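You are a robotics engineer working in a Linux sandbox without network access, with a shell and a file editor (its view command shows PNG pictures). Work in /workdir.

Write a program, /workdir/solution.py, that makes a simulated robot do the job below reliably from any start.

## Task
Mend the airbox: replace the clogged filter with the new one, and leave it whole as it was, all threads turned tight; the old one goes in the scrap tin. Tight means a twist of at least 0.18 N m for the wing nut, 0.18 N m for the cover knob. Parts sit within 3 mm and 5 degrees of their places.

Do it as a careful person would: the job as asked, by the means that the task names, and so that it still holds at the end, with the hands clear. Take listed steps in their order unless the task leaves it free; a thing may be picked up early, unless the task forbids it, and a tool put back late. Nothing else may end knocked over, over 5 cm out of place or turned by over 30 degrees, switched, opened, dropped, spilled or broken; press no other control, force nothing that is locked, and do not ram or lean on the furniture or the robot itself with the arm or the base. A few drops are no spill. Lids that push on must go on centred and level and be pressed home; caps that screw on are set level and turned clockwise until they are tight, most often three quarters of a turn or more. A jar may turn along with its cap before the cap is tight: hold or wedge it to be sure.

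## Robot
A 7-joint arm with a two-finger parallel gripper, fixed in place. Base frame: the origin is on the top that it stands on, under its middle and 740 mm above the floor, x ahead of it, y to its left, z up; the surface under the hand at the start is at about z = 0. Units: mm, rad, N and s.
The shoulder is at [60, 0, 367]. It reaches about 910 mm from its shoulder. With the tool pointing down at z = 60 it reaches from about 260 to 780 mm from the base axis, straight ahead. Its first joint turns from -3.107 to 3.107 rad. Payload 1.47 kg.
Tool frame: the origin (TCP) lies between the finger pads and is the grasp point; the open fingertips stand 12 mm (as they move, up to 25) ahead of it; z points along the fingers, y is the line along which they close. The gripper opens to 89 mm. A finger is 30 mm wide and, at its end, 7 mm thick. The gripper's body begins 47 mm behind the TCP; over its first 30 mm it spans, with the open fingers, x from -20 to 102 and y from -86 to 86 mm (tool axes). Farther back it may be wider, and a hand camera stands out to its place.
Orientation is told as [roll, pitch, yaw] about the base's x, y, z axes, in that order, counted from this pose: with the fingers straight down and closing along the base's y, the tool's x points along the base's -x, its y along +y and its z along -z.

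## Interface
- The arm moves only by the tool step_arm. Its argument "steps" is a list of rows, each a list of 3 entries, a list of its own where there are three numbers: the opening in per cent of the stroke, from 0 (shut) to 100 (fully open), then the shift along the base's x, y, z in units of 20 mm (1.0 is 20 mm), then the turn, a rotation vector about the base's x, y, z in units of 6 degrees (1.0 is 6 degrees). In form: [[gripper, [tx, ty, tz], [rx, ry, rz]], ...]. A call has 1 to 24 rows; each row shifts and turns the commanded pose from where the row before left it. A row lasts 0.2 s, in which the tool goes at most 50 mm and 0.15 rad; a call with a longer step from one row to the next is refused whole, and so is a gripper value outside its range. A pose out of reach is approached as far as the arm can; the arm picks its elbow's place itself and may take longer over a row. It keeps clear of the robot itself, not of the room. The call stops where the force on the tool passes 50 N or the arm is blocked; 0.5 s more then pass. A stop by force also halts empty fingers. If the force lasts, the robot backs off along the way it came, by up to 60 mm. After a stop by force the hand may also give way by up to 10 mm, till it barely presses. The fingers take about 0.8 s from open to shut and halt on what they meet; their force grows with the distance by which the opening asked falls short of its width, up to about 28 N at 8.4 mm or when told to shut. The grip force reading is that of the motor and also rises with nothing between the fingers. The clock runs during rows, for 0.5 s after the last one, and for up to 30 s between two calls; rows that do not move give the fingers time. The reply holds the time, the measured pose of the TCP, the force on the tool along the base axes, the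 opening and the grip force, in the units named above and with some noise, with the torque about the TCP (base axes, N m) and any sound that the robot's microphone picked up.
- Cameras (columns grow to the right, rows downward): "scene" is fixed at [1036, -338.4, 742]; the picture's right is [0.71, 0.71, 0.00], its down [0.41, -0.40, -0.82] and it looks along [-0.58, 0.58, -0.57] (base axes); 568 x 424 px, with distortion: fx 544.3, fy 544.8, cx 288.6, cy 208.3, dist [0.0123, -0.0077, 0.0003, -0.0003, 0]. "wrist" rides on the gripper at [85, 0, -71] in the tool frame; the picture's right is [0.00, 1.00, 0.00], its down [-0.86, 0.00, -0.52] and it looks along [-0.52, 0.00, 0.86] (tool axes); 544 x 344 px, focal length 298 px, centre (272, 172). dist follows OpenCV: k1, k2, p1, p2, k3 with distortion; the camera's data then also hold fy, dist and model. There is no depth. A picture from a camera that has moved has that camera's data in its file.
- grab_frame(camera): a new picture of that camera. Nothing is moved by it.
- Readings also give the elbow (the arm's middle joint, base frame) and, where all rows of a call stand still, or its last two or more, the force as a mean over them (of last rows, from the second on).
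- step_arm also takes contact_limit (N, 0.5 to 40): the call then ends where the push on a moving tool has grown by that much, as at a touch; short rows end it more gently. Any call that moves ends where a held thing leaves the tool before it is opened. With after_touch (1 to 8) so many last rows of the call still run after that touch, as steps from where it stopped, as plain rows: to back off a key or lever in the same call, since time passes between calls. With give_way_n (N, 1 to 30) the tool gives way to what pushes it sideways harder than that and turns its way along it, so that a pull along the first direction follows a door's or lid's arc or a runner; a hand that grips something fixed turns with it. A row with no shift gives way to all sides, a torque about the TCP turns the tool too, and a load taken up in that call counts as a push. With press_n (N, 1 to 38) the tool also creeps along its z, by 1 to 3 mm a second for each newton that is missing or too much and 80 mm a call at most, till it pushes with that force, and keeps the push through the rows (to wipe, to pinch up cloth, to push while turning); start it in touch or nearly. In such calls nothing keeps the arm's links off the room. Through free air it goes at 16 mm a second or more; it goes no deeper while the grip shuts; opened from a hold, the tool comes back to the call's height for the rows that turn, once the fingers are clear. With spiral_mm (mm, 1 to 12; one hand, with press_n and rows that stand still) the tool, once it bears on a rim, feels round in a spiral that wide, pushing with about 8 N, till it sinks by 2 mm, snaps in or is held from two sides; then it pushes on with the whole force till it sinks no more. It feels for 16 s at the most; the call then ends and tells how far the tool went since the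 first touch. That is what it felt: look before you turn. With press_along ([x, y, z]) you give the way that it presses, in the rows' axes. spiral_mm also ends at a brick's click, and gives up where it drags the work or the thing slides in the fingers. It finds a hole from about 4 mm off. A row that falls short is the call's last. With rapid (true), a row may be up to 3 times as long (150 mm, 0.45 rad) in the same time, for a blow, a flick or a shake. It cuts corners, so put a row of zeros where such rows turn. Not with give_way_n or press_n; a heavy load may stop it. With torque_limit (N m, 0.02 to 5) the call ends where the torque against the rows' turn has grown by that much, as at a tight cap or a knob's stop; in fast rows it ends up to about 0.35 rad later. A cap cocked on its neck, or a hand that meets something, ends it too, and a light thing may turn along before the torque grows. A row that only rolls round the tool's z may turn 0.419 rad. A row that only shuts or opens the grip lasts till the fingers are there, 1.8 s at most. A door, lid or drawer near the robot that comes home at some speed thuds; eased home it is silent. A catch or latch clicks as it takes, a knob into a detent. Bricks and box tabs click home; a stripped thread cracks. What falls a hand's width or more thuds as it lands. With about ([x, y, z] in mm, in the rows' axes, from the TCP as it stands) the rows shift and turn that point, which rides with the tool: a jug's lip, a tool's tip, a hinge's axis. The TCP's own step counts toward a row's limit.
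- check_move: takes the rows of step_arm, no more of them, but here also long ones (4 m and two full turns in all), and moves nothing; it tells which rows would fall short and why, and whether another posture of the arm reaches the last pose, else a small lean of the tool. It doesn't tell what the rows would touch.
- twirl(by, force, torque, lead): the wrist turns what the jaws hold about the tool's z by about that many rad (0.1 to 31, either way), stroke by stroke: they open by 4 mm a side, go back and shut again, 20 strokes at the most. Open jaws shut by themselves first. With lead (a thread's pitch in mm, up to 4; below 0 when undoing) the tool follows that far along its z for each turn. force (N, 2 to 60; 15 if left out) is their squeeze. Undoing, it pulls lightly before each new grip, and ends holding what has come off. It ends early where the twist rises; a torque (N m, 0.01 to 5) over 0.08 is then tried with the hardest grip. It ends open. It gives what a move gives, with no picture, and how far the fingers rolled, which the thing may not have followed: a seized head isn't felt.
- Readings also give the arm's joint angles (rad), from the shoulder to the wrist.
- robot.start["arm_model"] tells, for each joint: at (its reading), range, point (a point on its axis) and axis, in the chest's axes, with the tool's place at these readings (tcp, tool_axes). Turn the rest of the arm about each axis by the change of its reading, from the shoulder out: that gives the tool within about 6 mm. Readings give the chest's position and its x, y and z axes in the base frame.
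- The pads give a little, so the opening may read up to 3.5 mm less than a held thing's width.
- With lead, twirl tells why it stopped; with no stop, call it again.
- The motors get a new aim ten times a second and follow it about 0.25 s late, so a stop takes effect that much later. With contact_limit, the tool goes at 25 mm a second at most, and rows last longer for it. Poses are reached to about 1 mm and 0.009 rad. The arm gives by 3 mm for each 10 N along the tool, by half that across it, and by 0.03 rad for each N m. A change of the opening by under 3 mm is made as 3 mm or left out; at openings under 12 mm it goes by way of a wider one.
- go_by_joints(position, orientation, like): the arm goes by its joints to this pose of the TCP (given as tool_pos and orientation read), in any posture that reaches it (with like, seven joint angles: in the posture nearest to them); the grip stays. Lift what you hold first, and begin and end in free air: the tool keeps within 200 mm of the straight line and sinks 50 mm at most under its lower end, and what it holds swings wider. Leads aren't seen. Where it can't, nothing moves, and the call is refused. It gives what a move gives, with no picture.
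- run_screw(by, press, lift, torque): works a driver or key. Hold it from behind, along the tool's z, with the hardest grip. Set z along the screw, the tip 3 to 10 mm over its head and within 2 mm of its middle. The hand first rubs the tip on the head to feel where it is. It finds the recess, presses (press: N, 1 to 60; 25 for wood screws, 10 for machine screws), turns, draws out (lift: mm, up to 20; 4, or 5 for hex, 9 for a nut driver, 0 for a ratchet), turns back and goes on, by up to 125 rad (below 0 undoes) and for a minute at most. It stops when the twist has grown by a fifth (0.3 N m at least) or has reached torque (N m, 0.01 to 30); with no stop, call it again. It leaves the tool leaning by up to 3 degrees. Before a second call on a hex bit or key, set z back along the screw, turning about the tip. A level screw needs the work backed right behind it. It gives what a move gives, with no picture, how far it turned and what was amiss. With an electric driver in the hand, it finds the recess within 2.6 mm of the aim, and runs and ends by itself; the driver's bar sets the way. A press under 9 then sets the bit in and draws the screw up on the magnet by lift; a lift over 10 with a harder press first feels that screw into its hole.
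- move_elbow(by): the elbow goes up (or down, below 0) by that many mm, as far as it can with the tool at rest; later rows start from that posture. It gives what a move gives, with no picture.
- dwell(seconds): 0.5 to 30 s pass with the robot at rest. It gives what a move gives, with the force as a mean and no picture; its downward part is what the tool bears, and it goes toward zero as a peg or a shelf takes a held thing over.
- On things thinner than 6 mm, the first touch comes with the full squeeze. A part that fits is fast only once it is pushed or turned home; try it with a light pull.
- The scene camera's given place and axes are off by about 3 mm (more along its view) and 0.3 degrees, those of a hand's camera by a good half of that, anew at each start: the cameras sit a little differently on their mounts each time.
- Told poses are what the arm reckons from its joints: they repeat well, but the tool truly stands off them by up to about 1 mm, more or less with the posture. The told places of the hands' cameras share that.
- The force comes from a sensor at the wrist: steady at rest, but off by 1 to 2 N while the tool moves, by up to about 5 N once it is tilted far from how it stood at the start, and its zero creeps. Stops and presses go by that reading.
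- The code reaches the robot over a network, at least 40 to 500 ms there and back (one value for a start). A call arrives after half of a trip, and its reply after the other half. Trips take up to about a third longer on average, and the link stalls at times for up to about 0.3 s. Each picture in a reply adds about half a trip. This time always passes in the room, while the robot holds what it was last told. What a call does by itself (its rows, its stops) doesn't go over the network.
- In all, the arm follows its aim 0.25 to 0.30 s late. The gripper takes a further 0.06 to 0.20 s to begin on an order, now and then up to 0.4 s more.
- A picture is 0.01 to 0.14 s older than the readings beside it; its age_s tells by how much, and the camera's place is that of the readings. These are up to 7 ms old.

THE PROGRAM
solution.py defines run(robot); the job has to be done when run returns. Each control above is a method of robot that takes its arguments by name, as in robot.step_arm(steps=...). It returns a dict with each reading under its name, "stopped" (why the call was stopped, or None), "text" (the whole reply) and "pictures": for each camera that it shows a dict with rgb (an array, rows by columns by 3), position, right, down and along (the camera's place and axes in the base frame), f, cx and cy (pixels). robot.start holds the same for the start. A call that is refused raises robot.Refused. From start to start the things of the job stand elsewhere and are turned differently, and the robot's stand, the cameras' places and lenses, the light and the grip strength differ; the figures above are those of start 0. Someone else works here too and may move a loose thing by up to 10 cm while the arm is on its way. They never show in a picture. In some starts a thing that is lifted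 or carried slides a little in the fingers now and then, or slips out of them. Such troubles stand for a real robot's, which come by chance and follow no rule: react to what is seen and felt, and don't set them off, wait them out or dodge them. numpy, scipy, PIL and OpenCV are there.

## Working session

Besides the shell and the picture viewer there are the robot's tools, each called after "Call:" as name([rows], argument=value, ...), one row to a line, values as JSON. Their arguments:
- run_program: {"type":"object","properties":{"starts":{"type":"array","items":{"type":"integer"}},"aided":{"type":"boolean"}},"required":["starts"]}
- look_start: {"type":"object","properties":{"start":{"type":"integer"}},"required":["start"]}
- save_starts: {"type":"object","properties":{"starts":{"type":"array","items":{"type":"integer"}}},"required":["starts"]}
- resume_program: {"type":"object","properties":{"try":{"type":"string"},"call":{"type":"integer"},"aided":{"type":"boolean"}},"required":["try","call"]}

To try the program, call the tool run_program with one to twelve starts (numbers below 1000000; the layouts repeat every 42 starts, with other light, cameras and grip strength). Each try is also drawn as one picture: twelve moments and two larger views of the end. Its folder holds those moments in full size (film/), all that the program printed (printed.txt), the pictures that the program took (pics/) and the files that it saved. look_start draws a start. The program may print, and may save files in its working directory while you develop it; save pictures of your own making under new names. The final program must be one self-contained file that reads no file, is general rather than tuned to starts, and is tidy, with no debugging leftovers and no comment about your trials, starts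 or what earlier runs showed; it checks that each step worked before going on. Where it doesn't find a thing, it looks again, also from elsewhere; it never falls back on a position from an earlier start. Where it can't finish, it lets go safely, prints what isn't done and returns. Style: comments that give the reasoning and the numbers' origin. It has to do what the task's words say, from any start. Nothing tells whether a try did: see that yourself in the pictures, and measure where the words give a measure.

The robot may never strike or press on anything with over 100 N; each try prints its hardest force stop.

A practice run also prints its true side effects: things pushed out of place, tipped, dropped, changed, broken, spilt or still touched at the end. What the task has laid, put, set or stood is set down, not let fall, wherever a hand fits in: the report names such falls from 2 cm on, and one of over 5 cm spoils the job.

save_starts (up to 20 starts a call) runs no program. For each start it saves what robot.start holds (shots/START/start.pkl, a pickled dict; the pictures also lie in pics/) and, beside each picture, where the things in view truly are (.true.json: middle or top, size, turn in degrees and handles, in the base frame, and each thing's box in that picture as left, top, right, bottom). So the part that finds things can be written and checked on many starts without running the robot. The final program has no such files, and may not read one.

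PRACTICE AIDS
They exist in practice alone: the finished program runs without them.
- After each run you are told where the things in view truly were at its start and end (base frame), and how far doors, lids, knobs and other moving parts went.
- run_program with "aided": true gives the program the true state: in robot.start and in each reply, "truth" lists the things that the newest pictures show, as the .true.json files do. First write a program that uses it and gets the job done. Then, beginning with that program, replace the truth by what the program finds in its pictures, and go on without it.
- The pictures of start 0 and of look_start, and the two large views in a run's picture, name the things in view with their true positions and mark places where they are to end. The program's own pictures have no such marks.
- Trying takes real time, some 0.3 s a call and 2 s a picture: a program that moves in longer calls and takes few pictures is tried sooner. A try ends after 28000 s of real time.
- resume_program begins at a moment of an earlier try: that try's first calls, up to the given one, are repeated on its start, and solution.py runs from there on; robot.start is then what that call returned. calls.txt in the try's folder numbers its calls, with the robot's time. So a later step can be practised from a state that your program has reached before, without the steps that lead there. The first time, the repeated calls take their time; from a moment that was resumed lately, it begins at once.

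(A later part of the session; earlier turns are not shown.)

```bash
cd /workdir && ls src dev | head -100 && wc -l src/*
```

```text
dev:
README
__pycache__
base.py
build.py
cal.pkl
cases.py
ds.py
ed.py
fallback_038.py
fg.py
fk.py
lean.py
lean_old.py
lg.py
ml.py
mont.py
qq.py
sol.py
src_038
summ.py
t_28.py
t_28b.py
t_ask.py
t_boss.py
t_box.py
t_cal.py
t_col.py
t_col2.py
t_f2.py
t_f3.py
t_f4.py
t_f5.py
t_feat.py
t_h.py
t_h2.py
t_kn.py
t_kn2.py
t_kn3.py
t_kn4.py
t_kn5.py
t_kn6.py
t_lean.py
t_lid.py
t_lie.py
t_lie2.py
t_mask.py
t_nf.py
t_occ.py
t_reg.py
t_reg2.py
t_room.py
t_room2.py
t_side.py
t_spots.py
t_stat.py
t_tin.py
t_tip.py
t_w.py
t_wid.py
t_wid2.py
undefined.py
x_aided.py
x_dice.py
x_drop.py
x_drop2.py
x_drop3.py
x_drop4.py
x_drop5.py
x_drop6.py
x_log.py
x_pics.py
x_probe.py
x_survey.py
x_trace.py

src:
10_head.py
12_parts.py
15_arm.py
20_view.py
30_find.py
35_fallen.py
40_room.py
50_scout.py
60_job.py
   61 src/10_head.py
   19 src/12_parts.py
  235 src/15_arm.py
  123 src/20_view.py
  162 src/30_find.py
  143 src/35_fallen.py
  172 src/40_room.py
  231 src/50_scout.py
  492 src/60_job.py
 1638 total
```

```bash
cd /workdir && grep "^ROLL\|^LIE\|^HIGH" runs/044_start*/log.txt | cut -c1-200 | head -120
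```

```text
runs/044_start10/log.txt:ROLL 100.0 509.0 -0.83 40 140.0 618.0 10.0 0 #89
runs/044_start10/log.txt:LIE cover knob [143.0, 622.0] 0 -> ([140.0, 618.0], 0, 0) true ([140.0, 618.0, 10.0], 0) #128
runs/044_start10/log.txt:LIE cover knob [258.0, 325.0] 0 -> ([259.0, 326.0], 0, 0) true ([258.0, 326.0, 10.0], 0) #177
runs/044_start10/log.txt:LIE cover knob [258.0, 325.0] 0 -> ([258.0, 326.0], 0, 0) true ([258.0, 326.0, 10.0], 0) #202
runs/044_start10/log.txt:ROLL 100.0 509.0 -0.83 198 504.0 437.0 10.0 180 #222
runs/044_start10/log.txt:HIGH ['stand_up', 'search_fallen', 'look_closely'] [504.0, 435.0, 0.0] #243
runs/044_start10/log.txt:HIGH ['stand_up', 'search_fallen', 'look_closely'] [504.0, 435.0, 0.0] #250
runs/044_start10/log.txt:HIGH ['stand_up', 'search_fallen', 'look_closely'] [504.0, 435.0, 0.0] #257
runs/044_start10/log.txt:LIE cover knob [504.0, 435.0] 0 -> ([504.0, 437.0], 180, 0) true ([504.0, 437.0, 10.0], 180) #261
runs/044_start10/log.txt:HIGH ['stand_up', 'turn_over'] [502.0, 437.0, 28.0] #262
runs/044_start10/log.txt:HIGH ['stand_up', 'turn_over', 'approach'] [502.0, 437.0, 60.0] #263
runs/044_start10/log.txt:HIGH ['stand_up', 'turn_over', 'carry'] [502.0, 437.0, 28.0] #274
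runs/044_start10/log.txt:LIE cover knob [362.0, 357.0] 0 -> ([361.0, 354.0], 90, 260) true ([361.0, 355.0, 17.0], 90) #306
runs/044_start10/log.txt:LIE cover knob [360.0, 379.0] 0 -> ([361.0, 379.0], 0, 0) true ([361.0, 380.0, 10.0], 0) #349
runs/044_start10/log.txt:LIE cover knob [361.0, 379.0] 0 -> ([361.0, 379.0], 0, 0) true ([361.0, 380.0, 10.0], 0) #373
runs/044_start10/log.txt:ROLL 100.0 509.0 -0.83 145 423.0 336.0 10.0 180 #393
runs/044_start10/log.txt:LIE cover knob [424.0, 335.0] 0 -> ([424.0, 335.0], 180, 0) true ([423.0, 336.0, 10.0], 180) #431
runs/044_start10/log.txt:LIE cover knob [363.0, 357.0] 0 -> ([363.0, 354.0], 90, 270) true ([363.0, 355.0, 17.0], 90) #474
runs/044_start10/log.txt:LIE cover knob [361.0, 375.0] 0 -> ([361.0, 375.0], 0, 0) true ([360.0, 376.0, 10.0], 0) #518
runs/044_start10/log.txt:LIE cover knob [361.0, 375.0] 0 -> ([361.0, 376.0], 0, 0) true ([360.0, 376.0, 10.0], 0) #542
runs/044_start10/log.txt:ROLL 100.0 509.0 -0.83 146 31.0 426.0 17.0 90 #563
runs/044_start10/log.txt:LIE cover knob [29.0, 432.0] 0 -> ([35.0, 425.0], 90, 140) true ([31.0, 426.0, 17.0], 90) #627
runs/044_start10/log.txt:LIE cover knob [30.0, 435.0] 0 -> ([35.0, 425.0], 90, 140) true ([31.0, 426.0, 17.0], 90) #673
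runs/044_start10/log.txt:LIE cover knob [30.0, 435.0] 0 -> ([35.0, 425.0], 90, 130) true ([31.0, 426.0, 17.0], 90) #717
runs/044_start13/log.txt:ROLL 429.0 291.0 2.86 148 242.0 335.0 10.0 0 #95
runs/044_start13/log.txt:LIE cover knob [240.0, 336.0] 0 -> ([242.0, 336.0], 0, 0) true ([242.0, 335.0, 10.0], 0) #132
runs/044_start13/log.txt:LIE cover knob [241.0, 336.0] 0 -> ([242.0, 336.0], 0, 0) true ([242.0, 335.0, 10.0], 0) #157
runs/044_start13/log.txt:ROLL 429.0 291.0 2.86 33 401.0 303.0 170.0 39 #176
runs/044_start13/log.txt:LIE cover knob [574.0, 44.0] 0 -> ([574.0, 44.0], 0, 0) true ([576.0, 43.0, 10.0], 0) #232
runs/044_start13/log.txt:LIE cover knob [574.0, 44.0] 0 -> ([574.0, 44.0], 0, 0) true ([576.0, 43.0, 10.0], 0) #256
runs/044_start13/log.txt:ROLL 429.0 291.0 2.86 33 335.0 422.0 10.0 0 #276
runs/044_start13/log.txt:LIE cover knob [333.0, 423.0] 0 -> ([333.0, 422.0], 0, 0) true ([335.0, 422.0, 10.0], 0) #313
runs/044_start13/log.txt:LIE cover knob [554.0, 50.0] 0 -> ([556.0, 51.0], 0, 0) true ([556.0, 49.0, 10.0], 0) #359
runs/044_start13/log.txt:LIE cover knob [554.0, 50.0] 0 -> ([554.0, 50.0], 0, 0) true ([556.0, 49.0, 10.0], 0) #385
runs/044_start13/log.txt:ROLL 429.0 291.0 2.86 58 401.0 301.0 170.0 39 #404
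runs/044_start13/log.txt:LIE cover knob [574.0, 45.0] 0 -> ([575.0, 46.0], 0, 0) true ([576.0, 45.0, 10.0], 0) #460
runs/044_start13/log.txt:LIE cover knob [574.0, 46.0] 0 -> ([574.0, 46.0], 0, 0) true ([576.0, 45.0, 10.0], 0) #485
runs/044_start13/log.txt:ROLL 429.0 291.0 2.86 54 256.0 388.0 10.0 180 #504
runs/044_start13/log.txt:LIE cover knob [254.0, 389.0] 0 -> ([255.0, 388.0], 180, 0) true ([256.0, 388.0, 10.0], 180) #541
runs/044_start13/log.txt:LIE cover knob [522.0, 24.0] 0 -> ([519.0, 21.0], 90, 220) true ([521.0, 20.0, 17.0], 90) #597
runs/044_start13/log.txt:LIE cover knob [532.0, 36.0] 0 -> ([533.0, 35.0], 0, 0) true ([534.0, 35.0, 10.0], 0) #641
runs/044_start13/log.txt:LIE cover knob [533.0, 35.0] 0 -> ([533.0, 35.0], 0, 0) true ([534.0, 35.0, 10.0], 0) #665
runs/044_start13/log.txt:ROLL 429.0 291.0 2.86 196 359.0 280.0 14.0 162 #686
runs/044_start17/log.txt:ROLL 480.0 291.0 -1.57 186 383.0 241.0 10.0 0 #91
runs/044_start17/log.txt:LIE cover knob [385.0, 247.0] 0 -> ([383.0, 242.0], 0, 0) true ([383.0, 241.0, 10.0], 0) #131
runs/044_start17/log.txt:LIE cover knob [383.0, 241.0] 0 -> ([382.0, 242.0], 0, 0) true ([383.0, 241.0, 10.0], 0) #178
runs/044_start17/log.txt:LIE cover knob [384.0, 243.0] 0 -> ([382.0, 242.0], 0, 0) true ([383.0, 241.0, 10.0], 0) #224
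runs/044_start18/log.txt:ROLL 291.0 -531.0 1.4 27 215.0 -53.0 10.0 180 #91
runs/044_start2/log.txt:ROLL 480.0 239.0 -1.75 128 458.0 119.0 10.0 0 #93
runs/044_start2/log.txt:LIE cover knob [458.0, 119.0] 0 -> ([457.0, 118.0], 0, 0) true ([458.0, 119.0, 10.0], 0) #132
runs/044_start2/log.txt:LIE cover knob [607.0, 0.0] 0 -> ([606.0, 1.0], 0, 0) true ([607.0, 3.0, 10.0], 0) #177
runs/044_start2/log.txt:LIE cover knob [606.0, 1.0] 0 -> ([607.0, 1.0], 0, 0) true ([607.0, 3.0, 10.0], 0) #202
runs/044_start2/log.txt:LIE cover knob [483.0, -7.0] 0 -> ([485.0, -8.0], 180, 0) true ([486.0, -6.0, 10.0], 180) #244
runs/044_start2/log.txt:LIE cover knob [480.0, -8.0] 0 -> ([481.0, -6.0], 180, 0) true ([481.0, -6.0, 10.0], 180) #282
runs/044_start2/log.txt:LIE cover knob [533.0, -51.0] 0 -> ([529.0, -51.0], 90, 210) true ([530.0, -51.0, 17.0], 90) #328
runs/044_start2/log.txt:LIE cover knob [545.0, -39.0] 0 -> ([546.0, -39.0], 0, 0) true ([547.0, -37.0, 10.0], 0) #371
runs/044_start2/log.txt:ROLL 480.0 239.0 -1.75 136 317.0 372.0 17.0 90 #392
runs/044_start2/log.txt:HIGH ['stand_up', 'search_fallen', 'look_closely'] [320.0, 386.0, 0.0] #428
runs/044_start2/log.txt:HIGH ['stand_up', 'search_fallen', 'look_closely'] [320.0, 386.0, 0.0] #434
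runs/044_start2/log.txt:HIGH ['stand_up', 'search_fallen', 'look_closely'] [320.0, 386.0, 0.0] #440
runs/044_start2/log.txt:LIE cover knob [320.0, 386.0] 0 -> ([317.0, 372.0], 90, 0) true ([317.0, 372.0, 17.0], 90) #444
runs/044_start2/log.txt:HIGH ['stand_up', 'turn_over'] [318.0, 370.0, 28.0] #445
runs/044_start2/log.txt:HIGH ['stand_up', 'turn_over', 'approach'] [318.0, 370.0, 60.0] #446
runs/044_start2/log.txt:HIGH ['stand_up', 'turn_over', 'carry'] [318.0, 370.0, 28.0] #457
runs/044_start2/log.txt:LIE cover knob [515.0, -56.0] 0 -> ([511.0, -57.0], 90, 320) true ([514.0, -55.0, 17.0], 90) #490
runs/044_start2/log.txt:LIE cover knob [548.0, -47.0] 0 -> ([548.0, -47.0], 0, 0) true ([549.0, -45.0, 10.0], 0) #536
runs/044_start2/log.txt:LIE cover knob [548.0, -48.0] 0 -> ([549.0, -47.0], 0, 0) true ([549.0, -45.0, 10.0], 0) #560
runs/044_start2/log.txt:LIE cover knob [546.0, -48.0] 0 -> ([545.0, -46.0], 0, 0) true ([547.0, -45.0, 10.0], 0) #601
runs/044_start2/log.txt:ROLL 480.0 239.0 -1.75 94 384.0 166.0 10.0 0 #621
runs/044_start2/log.txt:LIE cover knob [379.0, 165.0] 0 -> ([383.0, 165.0], 0, 0) true ([384.0, 166.0, 10.0], 0) #675
runs/044_start2/log.txt:LIE cover knob [384.0, 164.0] 0 -> ([383.0, 166.0], 0, 0) true ([384.0, 166.0, 10.0], 0) #722
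runs/044_start2/log.txt:LIE cover knob [383.0, 164.0] 0 -> ([383.0, 164.0], 0, 0) true ([384.0, 166.0, 10.0], 0) #769
runs/044_start20/log.txt:ROLL 329.0 292.0 0.17 150 524.0 426.0 17.0 90 #91
runs/044_start20/log.txt:HIGH ['stand_up', 'search_fallen', 'look_closely'] [518.0, 435.0, 0.0] #100
runs/044_start20/log.txt:HIGH ['stand_up', 'search_fallen', 'look_closely'] [518.0, 435.0, 0.0] #107
runs/044_start20/log.txt:HIGH ['stand_up', 'search_fallen', 'look_closely'] [518.0, 435.0, 0.0] #114
runs/044_start20/log.txt:LIE cover knob [518.0, 435.0] 0 -> ([523.0, 432.0], 90, 170) true ([524.0, 426.0, 17.0], 90) #118
runs/044_start20/log.txt:HIGH ['stand_up', 'turn_over'] [522.0, 429.0, 28.0] #121
runs/044_start20/log.txt:HIGH ['stand_up', 'turn_over', 'approach'] [522.0, 429.0, 60.0] #122
runs/044_start20/log.txt:HIGH ['stand_up', 'turn_over', 'carry'] [522.0, 429.0, 28.0] #133
runs/044_start20/log.txt:LIE cover knob [604.0, 297.0] 0 -> ([602.0, 295.0], 90, 60) true ([606.0, 294.0, 17.0], 90) #168
runs/044_start20/log.txt:LIE cover knob [554.0, 348.0] 0 -> ([555.0, 348.0], 0, 0) true ([556.0, 346.0, 10.0], 0) #219
runs/044_start20/log.txt:LIE cover knob [554.0, 348.0] 0 -> ([555.0, 348.0], 0, 0) true ([556.0, 346.0, 10.0], 0) #248
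runs/044_start20/log.txt:ROLL 329.0 292.0 0.17 48 -512.0 -913.0 -723.0 90 #271
runs/044_start22/log.txt:ROLL 481.0 241.0 -1.75 98 577.0 163.0 10.0 180 #90
runs/044_start22/log.txt:LIE cover knob [579.0, 165.0] 0 -> ([578.0, 163.0], 180, 0) true ([577.0, 163.0, 10.0], 180) #130
runs/044_start22/log.txt:LIE cover knob [490.0, -53.0] 0 -> ([494.0, -54.0], 90, 30) true ([494.0, -53.0, 17.0], 90) #181
runs/044_start22/log.txt:LIE cover knob [520.0, 20.0] 0 -> ([520.0, 20.0], 180, 0) true ([519.0, 19.0, 10.0], 180) #221
runs/044_start22/log.txt:LIE cover knob [469.0, -31.0] 0 -> ([474.0, -33.0], 90, 30) true ([474.0, -32.0, 17.0], 90) #268
runs/044_start22/log.txt:LIE cover knob [504.0, -31.0] 0 -> ([504.0, -30.0], 0, 0) true ([504.0, -31.0, 10.0], 0) #313
runs/044_start22/log.txt:LIE cover knob [505.0, -31.0] 0 -> ([505.0, -29.0], 0, 0) true ([504.0, -31.0, 10.0], 0) #337
runs/044_start22/log.txt:ROLL 481.0 241.0 -1.75 226 449.0 62.0 10.0 0 #356
runs/044_start22/log.txt:LIE cover knob [448.0, 62.0] 0 -> ([450.0, 62.0], 0, 0) true ([449.0, 62.0, 10.0], 0) #382
runs/044_start22/log.txt:LIE cover knob [449.0, 62.0] 0 -> ([449.0, 63.0], 0, 0) true ([449.0, 62.0, 10.0], 0) #406
runs/044_start22/log.txt:ROLL 481.0 241.0 -1.75 50 -722.0 -1454.0 -723.0 90 #427
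runs/044_start25/log.txt:ROLL 169.0 580.0 -0.9 234 2542.0 -798.0 -723.0 90 #91
runs/044_start25/log.txt:LIE cover knob [264.0, 766.0] 0 -> None true [] #135
runs/044_start25/log.txt:LIE cover knob [215.0, 728.0] 0 -> None true [] #171
runs/044_start25/log.txt:LIE cover knob [215.0, 728.0] 0 -> None true [] #293
runs/044_start27/log.txt:ROLL 403.0 -63.0 -1.73 230 357.0 -169.0 17.0 90 #91
runs/044_start27/log.txt:LIE cover knob [354.0, -160.0] 0 -> ([357.0, -167.0], 90, 270) true ([357.0, -169.0, 17.0], 90) #117
runs/044_start27/log.txt:LIE cover knob [401.0, -165.0] 0 -> ([401.0, -164.0], 180, 0) true ([401.0, -164.0, 10.0], 180) #171
runs/044_start27/log.txt:LIE cover knob [315.0, -344.0] 0 -> ([315.0, -344.0], 0, 0) true ([315.0, -343.0, 10.0], 0) #215
runs/044_start27/log.txt:LIE cover knob [314.0, -344.0] 0 -> ([314.0, -343.0], 0, 0) true ([315.0, -343.0, 10.0], 0) #239
runs/044_start27/log.txt:ROLL 403.0 -63.0 -1.73 149 262.0 -272.0 10.0 0 #258
runs/044_start27/log.txt:LIE cover knob [259.0, -272.0] 0 -> ([261.0, -272.0], 0, 0) true ([262.0, -272.0, 10.0], 0) #284
runs/044_start27/log.txt:LIE cover knob [319.0, 218.0] 0 -> ([320.0, 218.0], 0, 0) true ([320.0, 218.0, 10.0], 0) #335
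runs/044_start27/log.txt:LIE cover knob [320.0, 218.0] 0 -> ([320.0, 218.0], 0, 0) true ([320.0, 218.0, 10.0], 0) #360
runs/044_start27/log.txt:LIE cover knob [319.0, 218.0] 0 -> ([320.0, 218.0], 0, 0) true ([320.0, 218.0, 10.0], 0) #405
runs/044_start27/log.txt:ROLL 403.0 -63.0 -1.73 232 461.0 -154.0 10.0 0 #424
runs/044_start27/log.txt:LIE cover knob [460.0, -153.0] 0 -> ([461.0, -153.0], 0, 0) true ([461.0, -154.0, 10.0], 0) #474
runs/044_start27/log.txt:LIE cover knob [320.0, 219.0] 0 -> ([320.0, 219.0], 0, 0) true ([321.0, 219.0, 10.0], 0) #522
runs/044_start27/log.txt:LIE cover knob [320.0, 219.0] 0 -> ([321.0, 219.0], 0, 0) true ([321.0, 219.0, 10.0], 0) #548
runs/044_start27/log.txt:LIE cover knob [318.0, 218.0] 0 -> ([320.0, 218.0], 0, 0) true ([320.0, 218.0, 10.0], 0) #592
runs/044_start27/log.txt:ROLL 403.0 -63.0 -1.73 89 356.0 -266.0 10.0 180 #612
runs/044_start27/log.txt:LIE cover knob [354.0, -266.0] 0 -> ([356.0, -266.0], 180, 0) true ([356.0, -266.0, 10.0], 180) #652
runs/044_start27/log.txt:LIE cover knob [315.0, -338.0] 0 -> ([315.0, -338.0], 0, 0) true ([316.0, -338.0, 10.0], 0) #695
runs/044_start27/log.txt:LIE cover knob [315.0, -339.0] 0 -> ([315.0, -338.0], 0, 0) true ([316.0, -338.0, 10.0], 0) #719
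runs/044_start27/log.txt:ROLL 403.0 -63.0 -1.73 148 339.0 -358.0 10.0 0 #739
runs/044_start27/log.txt:LIE cover knob [338.0, -359.0] 0 -> ([339.0, -358.0], 0, 0) true ([339.0, -358.0, 10.0], 0) #766
```

```bash
cd /workdir && cat src/10_head.py src/12_parts.py src/15_arm.py
```

```text
"""Replace the airbox's filter.

The airbox is a stack on one stud: filter, lid, wing nut, seal, cover, knob.
The parts come off from the top and are set down on free bench, the filters are
swapped, and the parts go back in reverse order. All lengths are in mm, in the
base frame, with the bench at z = 0.
"""
import math
from collections import namedtuple
from contextlib import contextmanager, suppress
from copy import copy
from functools import cached_property, partial
from itertools import chain, islice, product

import cv2
import numpy as np
from scipy.optimize import least_squares
from scipy.spatial.transform import Rotation

PI = math.pi
UP = np.array([0.0, 0.0, 1.0])


class Trouble(Exception):
    """A step did not work and cannot be put right."""


class Setback(Exception):
    """A step did not work, and is worth another try."""


class Blocked(Setback):
    """The hand cannot get to a pose."""


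class Slipped(Setback):
    """The held part has left the fingers."""


def unit(angle):
    return np.array([math.cos(angle), math.sin(angle)])


def at(xy, z):
    return np.array([xy[0], xy[1], z], float)


def gap(a, b):
    """Distance between two places as seen from above."""
    return math.hypot(a[0] - b[0], a[1] - b[1])


def wrap(angle, period=2 * PI):
    return (angle + period / 2) % period - period / 2


def ramp(value, low, high):
    """0 at low, 1 at high, linear between them."""
    return np.clip((value - low) / (high - low), 0, 1)


# The parts, measured on the airbox. seat: height of the underside when in place.
# hold: height of the TCP over the underside, such that the fingertips reach well down the
# part and still clear what is under it. width: reading when held. opening: to pass over it.
# snag: the least height over its seat or thread at which it can lodge, on a rim, a spigot or the stud's end.
# sag: how much lower it may come to hang by sliding; a filter then also swings down round its wall.
Part = namedtuple("Part", "name radius height seat hold width opening snag sag", defaults=(18,))
KNOB = Part("cover knob", 18, 19, 169, 27.5, 33.6, 52, 4.5)
COVER = Part("cover", 72, 103, 66, 116.6, 40, 60, 3)
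SEAL = Part("seal", 7.5, 12, 140, 27.5, 14.9, 34, 37)
NUT = Part("wing nut", 20, 19, 128, 28, 16.6, 53, 42)
LID = Part("filter lid", 60, 23, 105, 36.3, 34.1, 54, 7)
OLD_FILTER = Part("clogged filter", 58, 46, 66, 46, 26.4, 42, 15, 38)
NEW_FILTER = OLD_FILTER._replace(name="new filter")
FILTERS = (OLD_FILTER, NEW_FILTER)

STUD_TOP, COVER_SHOULDER, LID_TOP, SPIGOT_TOP = 179.5, 156.5, 114.6, 81
TIN_HALF, TIN_RIM, TIN_FLOOR = 75, 28, 4


# ---------------------------------------------------------------- the arm

SHOULDER = np.array([60.0, 0.0, 367.0])
FINGERS_DOWN = np.diag([-1.0, 1.0, -1.0])
LEFT_LIMIT = 1.9  # rad of the first joint; beyond it the arm meets the post on its stand
STROKE = 0.89  # mm of opening for each per cent


class Pose(namedtuple("Pose", "tcp yaw pitch", defaults=(0.0,))):
    """A pose of the tool. Pitch is about the line of closing and lifts the camera's side.

    Yaw is not wrapped, so that it also tells how far the wrist is wound.
    """

    @property
    def turn(self):
        return Rotation.from_euler("yz", [self.pitch, self.yaw])

    @property
    def axes(self):
        return self.turn.as_matrix() @ FINGERS_DOWN

    def at_height(self, z, up=UP):
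        return self._replace(tcp=self.tcp + (z - self.tcp @ up) * up)

    def towards(self, other, share):
        return Pose(*(a + share * (b - a) for a, b in zip(self, other)))


def yaw_for(xy, roll):
    """The yaw at which the last joint reads `roll`; at 0 the camera is on the far side of the hand."""
    return math.atan2(xy[1] - SHOULDER[1], xy[0] - SHOULDER[0]) - PI - roll


def wound(xy, yaw):
    """The same yaw, wound so as to be nearest the middle of the last joint's range, and kept within 2.8 rad of it."""
    return yaw_for(xy, np.clip(wrap(yaw_for(xy, yaw)), -2.8, 2.8))


def posture(pose):
    """With the elbow straight up: the seven joint angles, the sixth joint's place and the forearm's direction.

    The sizes are those of robot.start["arm_model"]: upper arm 298 and forearm 351, their axes
    0.18 and 0.22 rad off those lines; the sixth joint 247 behind the TCP and 76 aside.
    """
    x, y, z = pose.axes.T
    ahead, bend = at(-unit(yaw_for(pose.tcp, 0)), 0), 1
    for _ in range(4):
        aside = ahead - (ahead @ z) * z
        wrist = pose.tcp - 247 * z - math.copysign(76, bend) * aside / np.linalg.norm(aside) - SHOULDER
        span, swing = np.linalg.norm(wrist), math.atan2(wrist[1], wrist[0])
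        rise = math.asin(wrist[2] / span)
        up, down = (math.acos(np.clip((span ** 2 + a ** 2 - b ** 2) / (2 * a * span), -1, 1))
                    for a, b in ((298, 351), (351, 298)))
        lean, dip = PI / 2 - rise - up - 0.18, rise - down - 0.22
        ahead = at(unit(swing) * math.cos(dip), math.sin(dip))
        bend = z @ at(unit(swing) * math.sin(dip), -math.cos(dip))
    nominal = yaw_for(pose.tcp, pose.yaw)
    joints = [swing, lean, 0, PI / 2 - lean - dip, math.atan2(z[:2] @ unit(swing + PI / 2), bend),
              math.acos(ahead @ z), nominal + wrap(-math.atan2(ahead @ y, ahead @ x) - nominal)]
    return np.array(joints), wrist + SHOULDER, ahead


def ease(pose):
    """How far a pose is from the arm's limits: 1 is ample, below 0 is unusable."""
    joints, wrist, _ = posture(pose)
    span = np.linalg.norm(wrist - SHOULDER)
    # The hand must stay bent down from the forearm: where the two line up, the wrist flips over.
    bend = math.sin(joints[5]) * math.cos(joints[4])
    return min((646 - span) / 25, (span - 150) / 40, (bend - 0.05) / 0.2, (2.9 - abs(joints[6])) / 0.3,
               (LEFT_LIMIT - joints[0]) / 0.2, 1)


def easy_way(start, goal, z):
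    """Can the arm go straight from over one pose to over another, at a height?"""
    return all(ease(start.towards(goal, t).at_height(z)) > 0 for t in np.linspace(0, 1, 9))


class Arm:
    """Moves the tool between poses, and keeps track of what has been commanded."""

    def __init__(self, robot):
        self.robot, self.reading = robot, robot.start
        self.grip = float(np.clip(self.width / STROKE, 0, 100))
        self.held = None  # (part, grip)
        self.call("move_elbow", by=200)
        self.adopt()

    def call(self, control, **arguments):
        """Use one of the robot's controls; returns why it was stopped, if it was."""
        self.reading = getattr(self.robot, control)(**arguments)
        stopped = self.reading["stopped"]
        # Calls that press do not tell of a loss, but the fingers then close on the stud or on nothing.
        if "left the tool" in (stopped or "") or (self.held and self.width < self.held[0].width / 2):
            self.held = None
            self.adopt()
            raise Slipped("it slipped out of the fingers")
        return stopped

    @property
    def tcp(self):
        return np.array(self.reading["tool_pos"], float)

    @property
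    def turn(self):
        return Rotation.from_euler("xyz", self.reading["orientation"])

    @property
    def axes(self):
        return self.turn.as_matrix() @ FINGERS_DOWN

    @property
    def width(self):
        return self.reading["width"]

    @property
    def sagging(self):
        """Has a filter swung down in the fingers? It then reads at least 2 mm thinner."""
        return self.held[0] in FILTERS and self.width < OLD_FILTER.width - 1.2

    def adopt(self):
        """Take the measured pose for the commanded one, after a call that left that open."""
        near = yaw_for(self.tcp, self.reading["joint angles"][6])
        _, pitch, yaw = self.reading["orientation"]
        self.pose, self.aim_turn = Pose(self.tcp, near + wrap(yaw - near), pitch), self.turn

    def send(self, rows, **options):
        rows = [[self.grip, (shift / 20).tolist(), (np.degrees(turn) / 6).tolist()] for shift, turn in rows]
        for i in range(0, len(rows), 24):
            stopped = self.call("step_arm", steps=rows[i:i + 24], **options)
            if stopped:
                return stopped
        return None

    def rest(self, rows=1, **options):
        return self.send([(np.zeros(3), np.zeros(3))] * rows, **options)

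    def open_to(self, width):
        self.grip = min(width / STROKE, 100)
        self.rest()

    def rows_to(self, goal, step):
        """Rows for a straight move, each within the limits of 50 mm and 0.15 rad."""
        way = goal.tcp - self.pose.tcp
        swing = abs(goal.yaw - self.pose.yaw) + abs(goal.pitch - self.pose.pitch)
        n = max(1, math.ceil(np.linalg.norm(way) / step), math.ceil(swing / 0.13))
        # Any tilt that is left over from a contact is taken out along the way.
        left = (self.aim_turn * self.pose.turn.inv()).as_rotvec()
        n = max(n, math.ceil(np.linalg.norm(left) / 0.015))
        turns = [Rotation.from_rotvec(left * (1 - i / n)) * self.pose.towards(goal, i / n).turn for i in range(n + 1)]
        return [(way / n, (b * a.inv()).as_rotvec()) for a, b in zip(turns, turns[1:])]

    def move(self, goal, step=45):
        """Go through free air, and make sure of arriving."""
        for _ in range(4):
            stopped = self.send(self.rows_to(goal, step))
            if stopped:
                self.adopt()
                raise Trouble(f"the arm was stopped: {stopped}")
            self.pose, self.aim_turn = goal, goal.turn
            if self.settled():
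                return
            self.adopt()
            # Twice what the force reading may be off by.
            if np.linalg.norm(self.reading["contact_force"]) > 10:
                raise Blocked("the hand has met something")
        raise Blocked("the arm cannot reach a pose that it needs")

    def settled(self):
        """Is the tool where it was sent? Poses are reached to about 1 mm and 0.009 rad."""
        for waits in (1, 0):
            miss, twist = self.tcp - self.pose.tcp, (self.turn * self.aim_turn.inv()).as_rotvec()
            if np.linalg.norm(miss) < 1.6 and np.linalg.norm(twist) < 0.016:
                # Each miss is mostly chance, so only a share of it is put down to the bookkeeping.
                self.pose = self.pose._replace(tcp=self.pose.tcp + 0.3 * miss)
                self.aim_turn = Rotation.from_rotvec(0.3 * twist) * self.aim_turn
                return True
            if waits:
                self.rest(2)
        return False

    def feel(self, z, step=5, limit=4, up=UP):
        """Go straight up or down to a height, or until something is touched; True at a touch."""
        goal = self.pose.at_height(z, up)
        stopped = self.send(self.rows_to(goal, step), contact_limit=limit)
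        self.pose, self.aim_turn = goal, goal.turn
        if stopped or abs(self.tcp @ up - z) > 1.6:
            self.pose = goal.at_height(self.tcp @ up, up)
        return bool(stopped)

    def spiral(self):
        """Let a part that bears on a rim feel its way in."""
        self.rest(2, press_n=8, spiral_mm=4, press_along=[0, 0, -1])
        self.adopt()

    def tidy_elbow(self):
        """Turning the hand lets the elbow wander aside, towards the joints' limits; bring it back up.

        By joints, and at most 0.4 rad at a time, so that the tool strays by no more than 6 mm.
        """
        for _ in range(5):
            joints = np.array(self.reading["joint angles"])
            if abs(joints[2]) < 0.3:
                return
            like = joints + min(1, 0.4 / abs(joints[2])) * (posture(self.pose)[0] - joints)
            try:
                stopped = self.call("go_by_joints", position=self.tcp.tolist(),
                                    orientation=list(self.reading["orientation"]), like=like.tolist())
            except self.robot.Refused:
                return
            self.adopt()
            if stopped:
                raise Trouble(f"the arm was stopped: {stopped}")

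    def fly(self, goal):
        """A long move through free air, in legs that are too short for the elbow to go far astray."""
        start = self.pose
        legs = math.ceil(len(self.rows_to(goal, 45)) / 8)
        for leg in range(1, legs + 1):
            # A held part goes at 0.15 m/s, so that it is not thrown far if it slips.
            self.move(start.towards(goal, leg / legs), step=30 if self.held else 45)
            self.tidy_elbow()

    def roll(self, angle, step=0.39, **options):
        """Turn about the upright tool's own axis, which may go at 0.419 rad a row."""
        n = math.ceil(abs(angle) / step)
        stopped = self.send([(np.zeros(3), np.array([0, 0, angle / n]))] * n, **options)
        if stopped:
            near = yaw_for(self.tcp, self.reading["joint angles"][6])
            angle = near + wrap(self.reading["orientation"][2] - near) - self.pose.yaw
        self.pose = self.pose._replace(yaw=self.pose.yaw + angle)
        self.aim_turn = Rotation.from_rotvec([0, 0, angle]) * self.aim_turn
        return stopped
```

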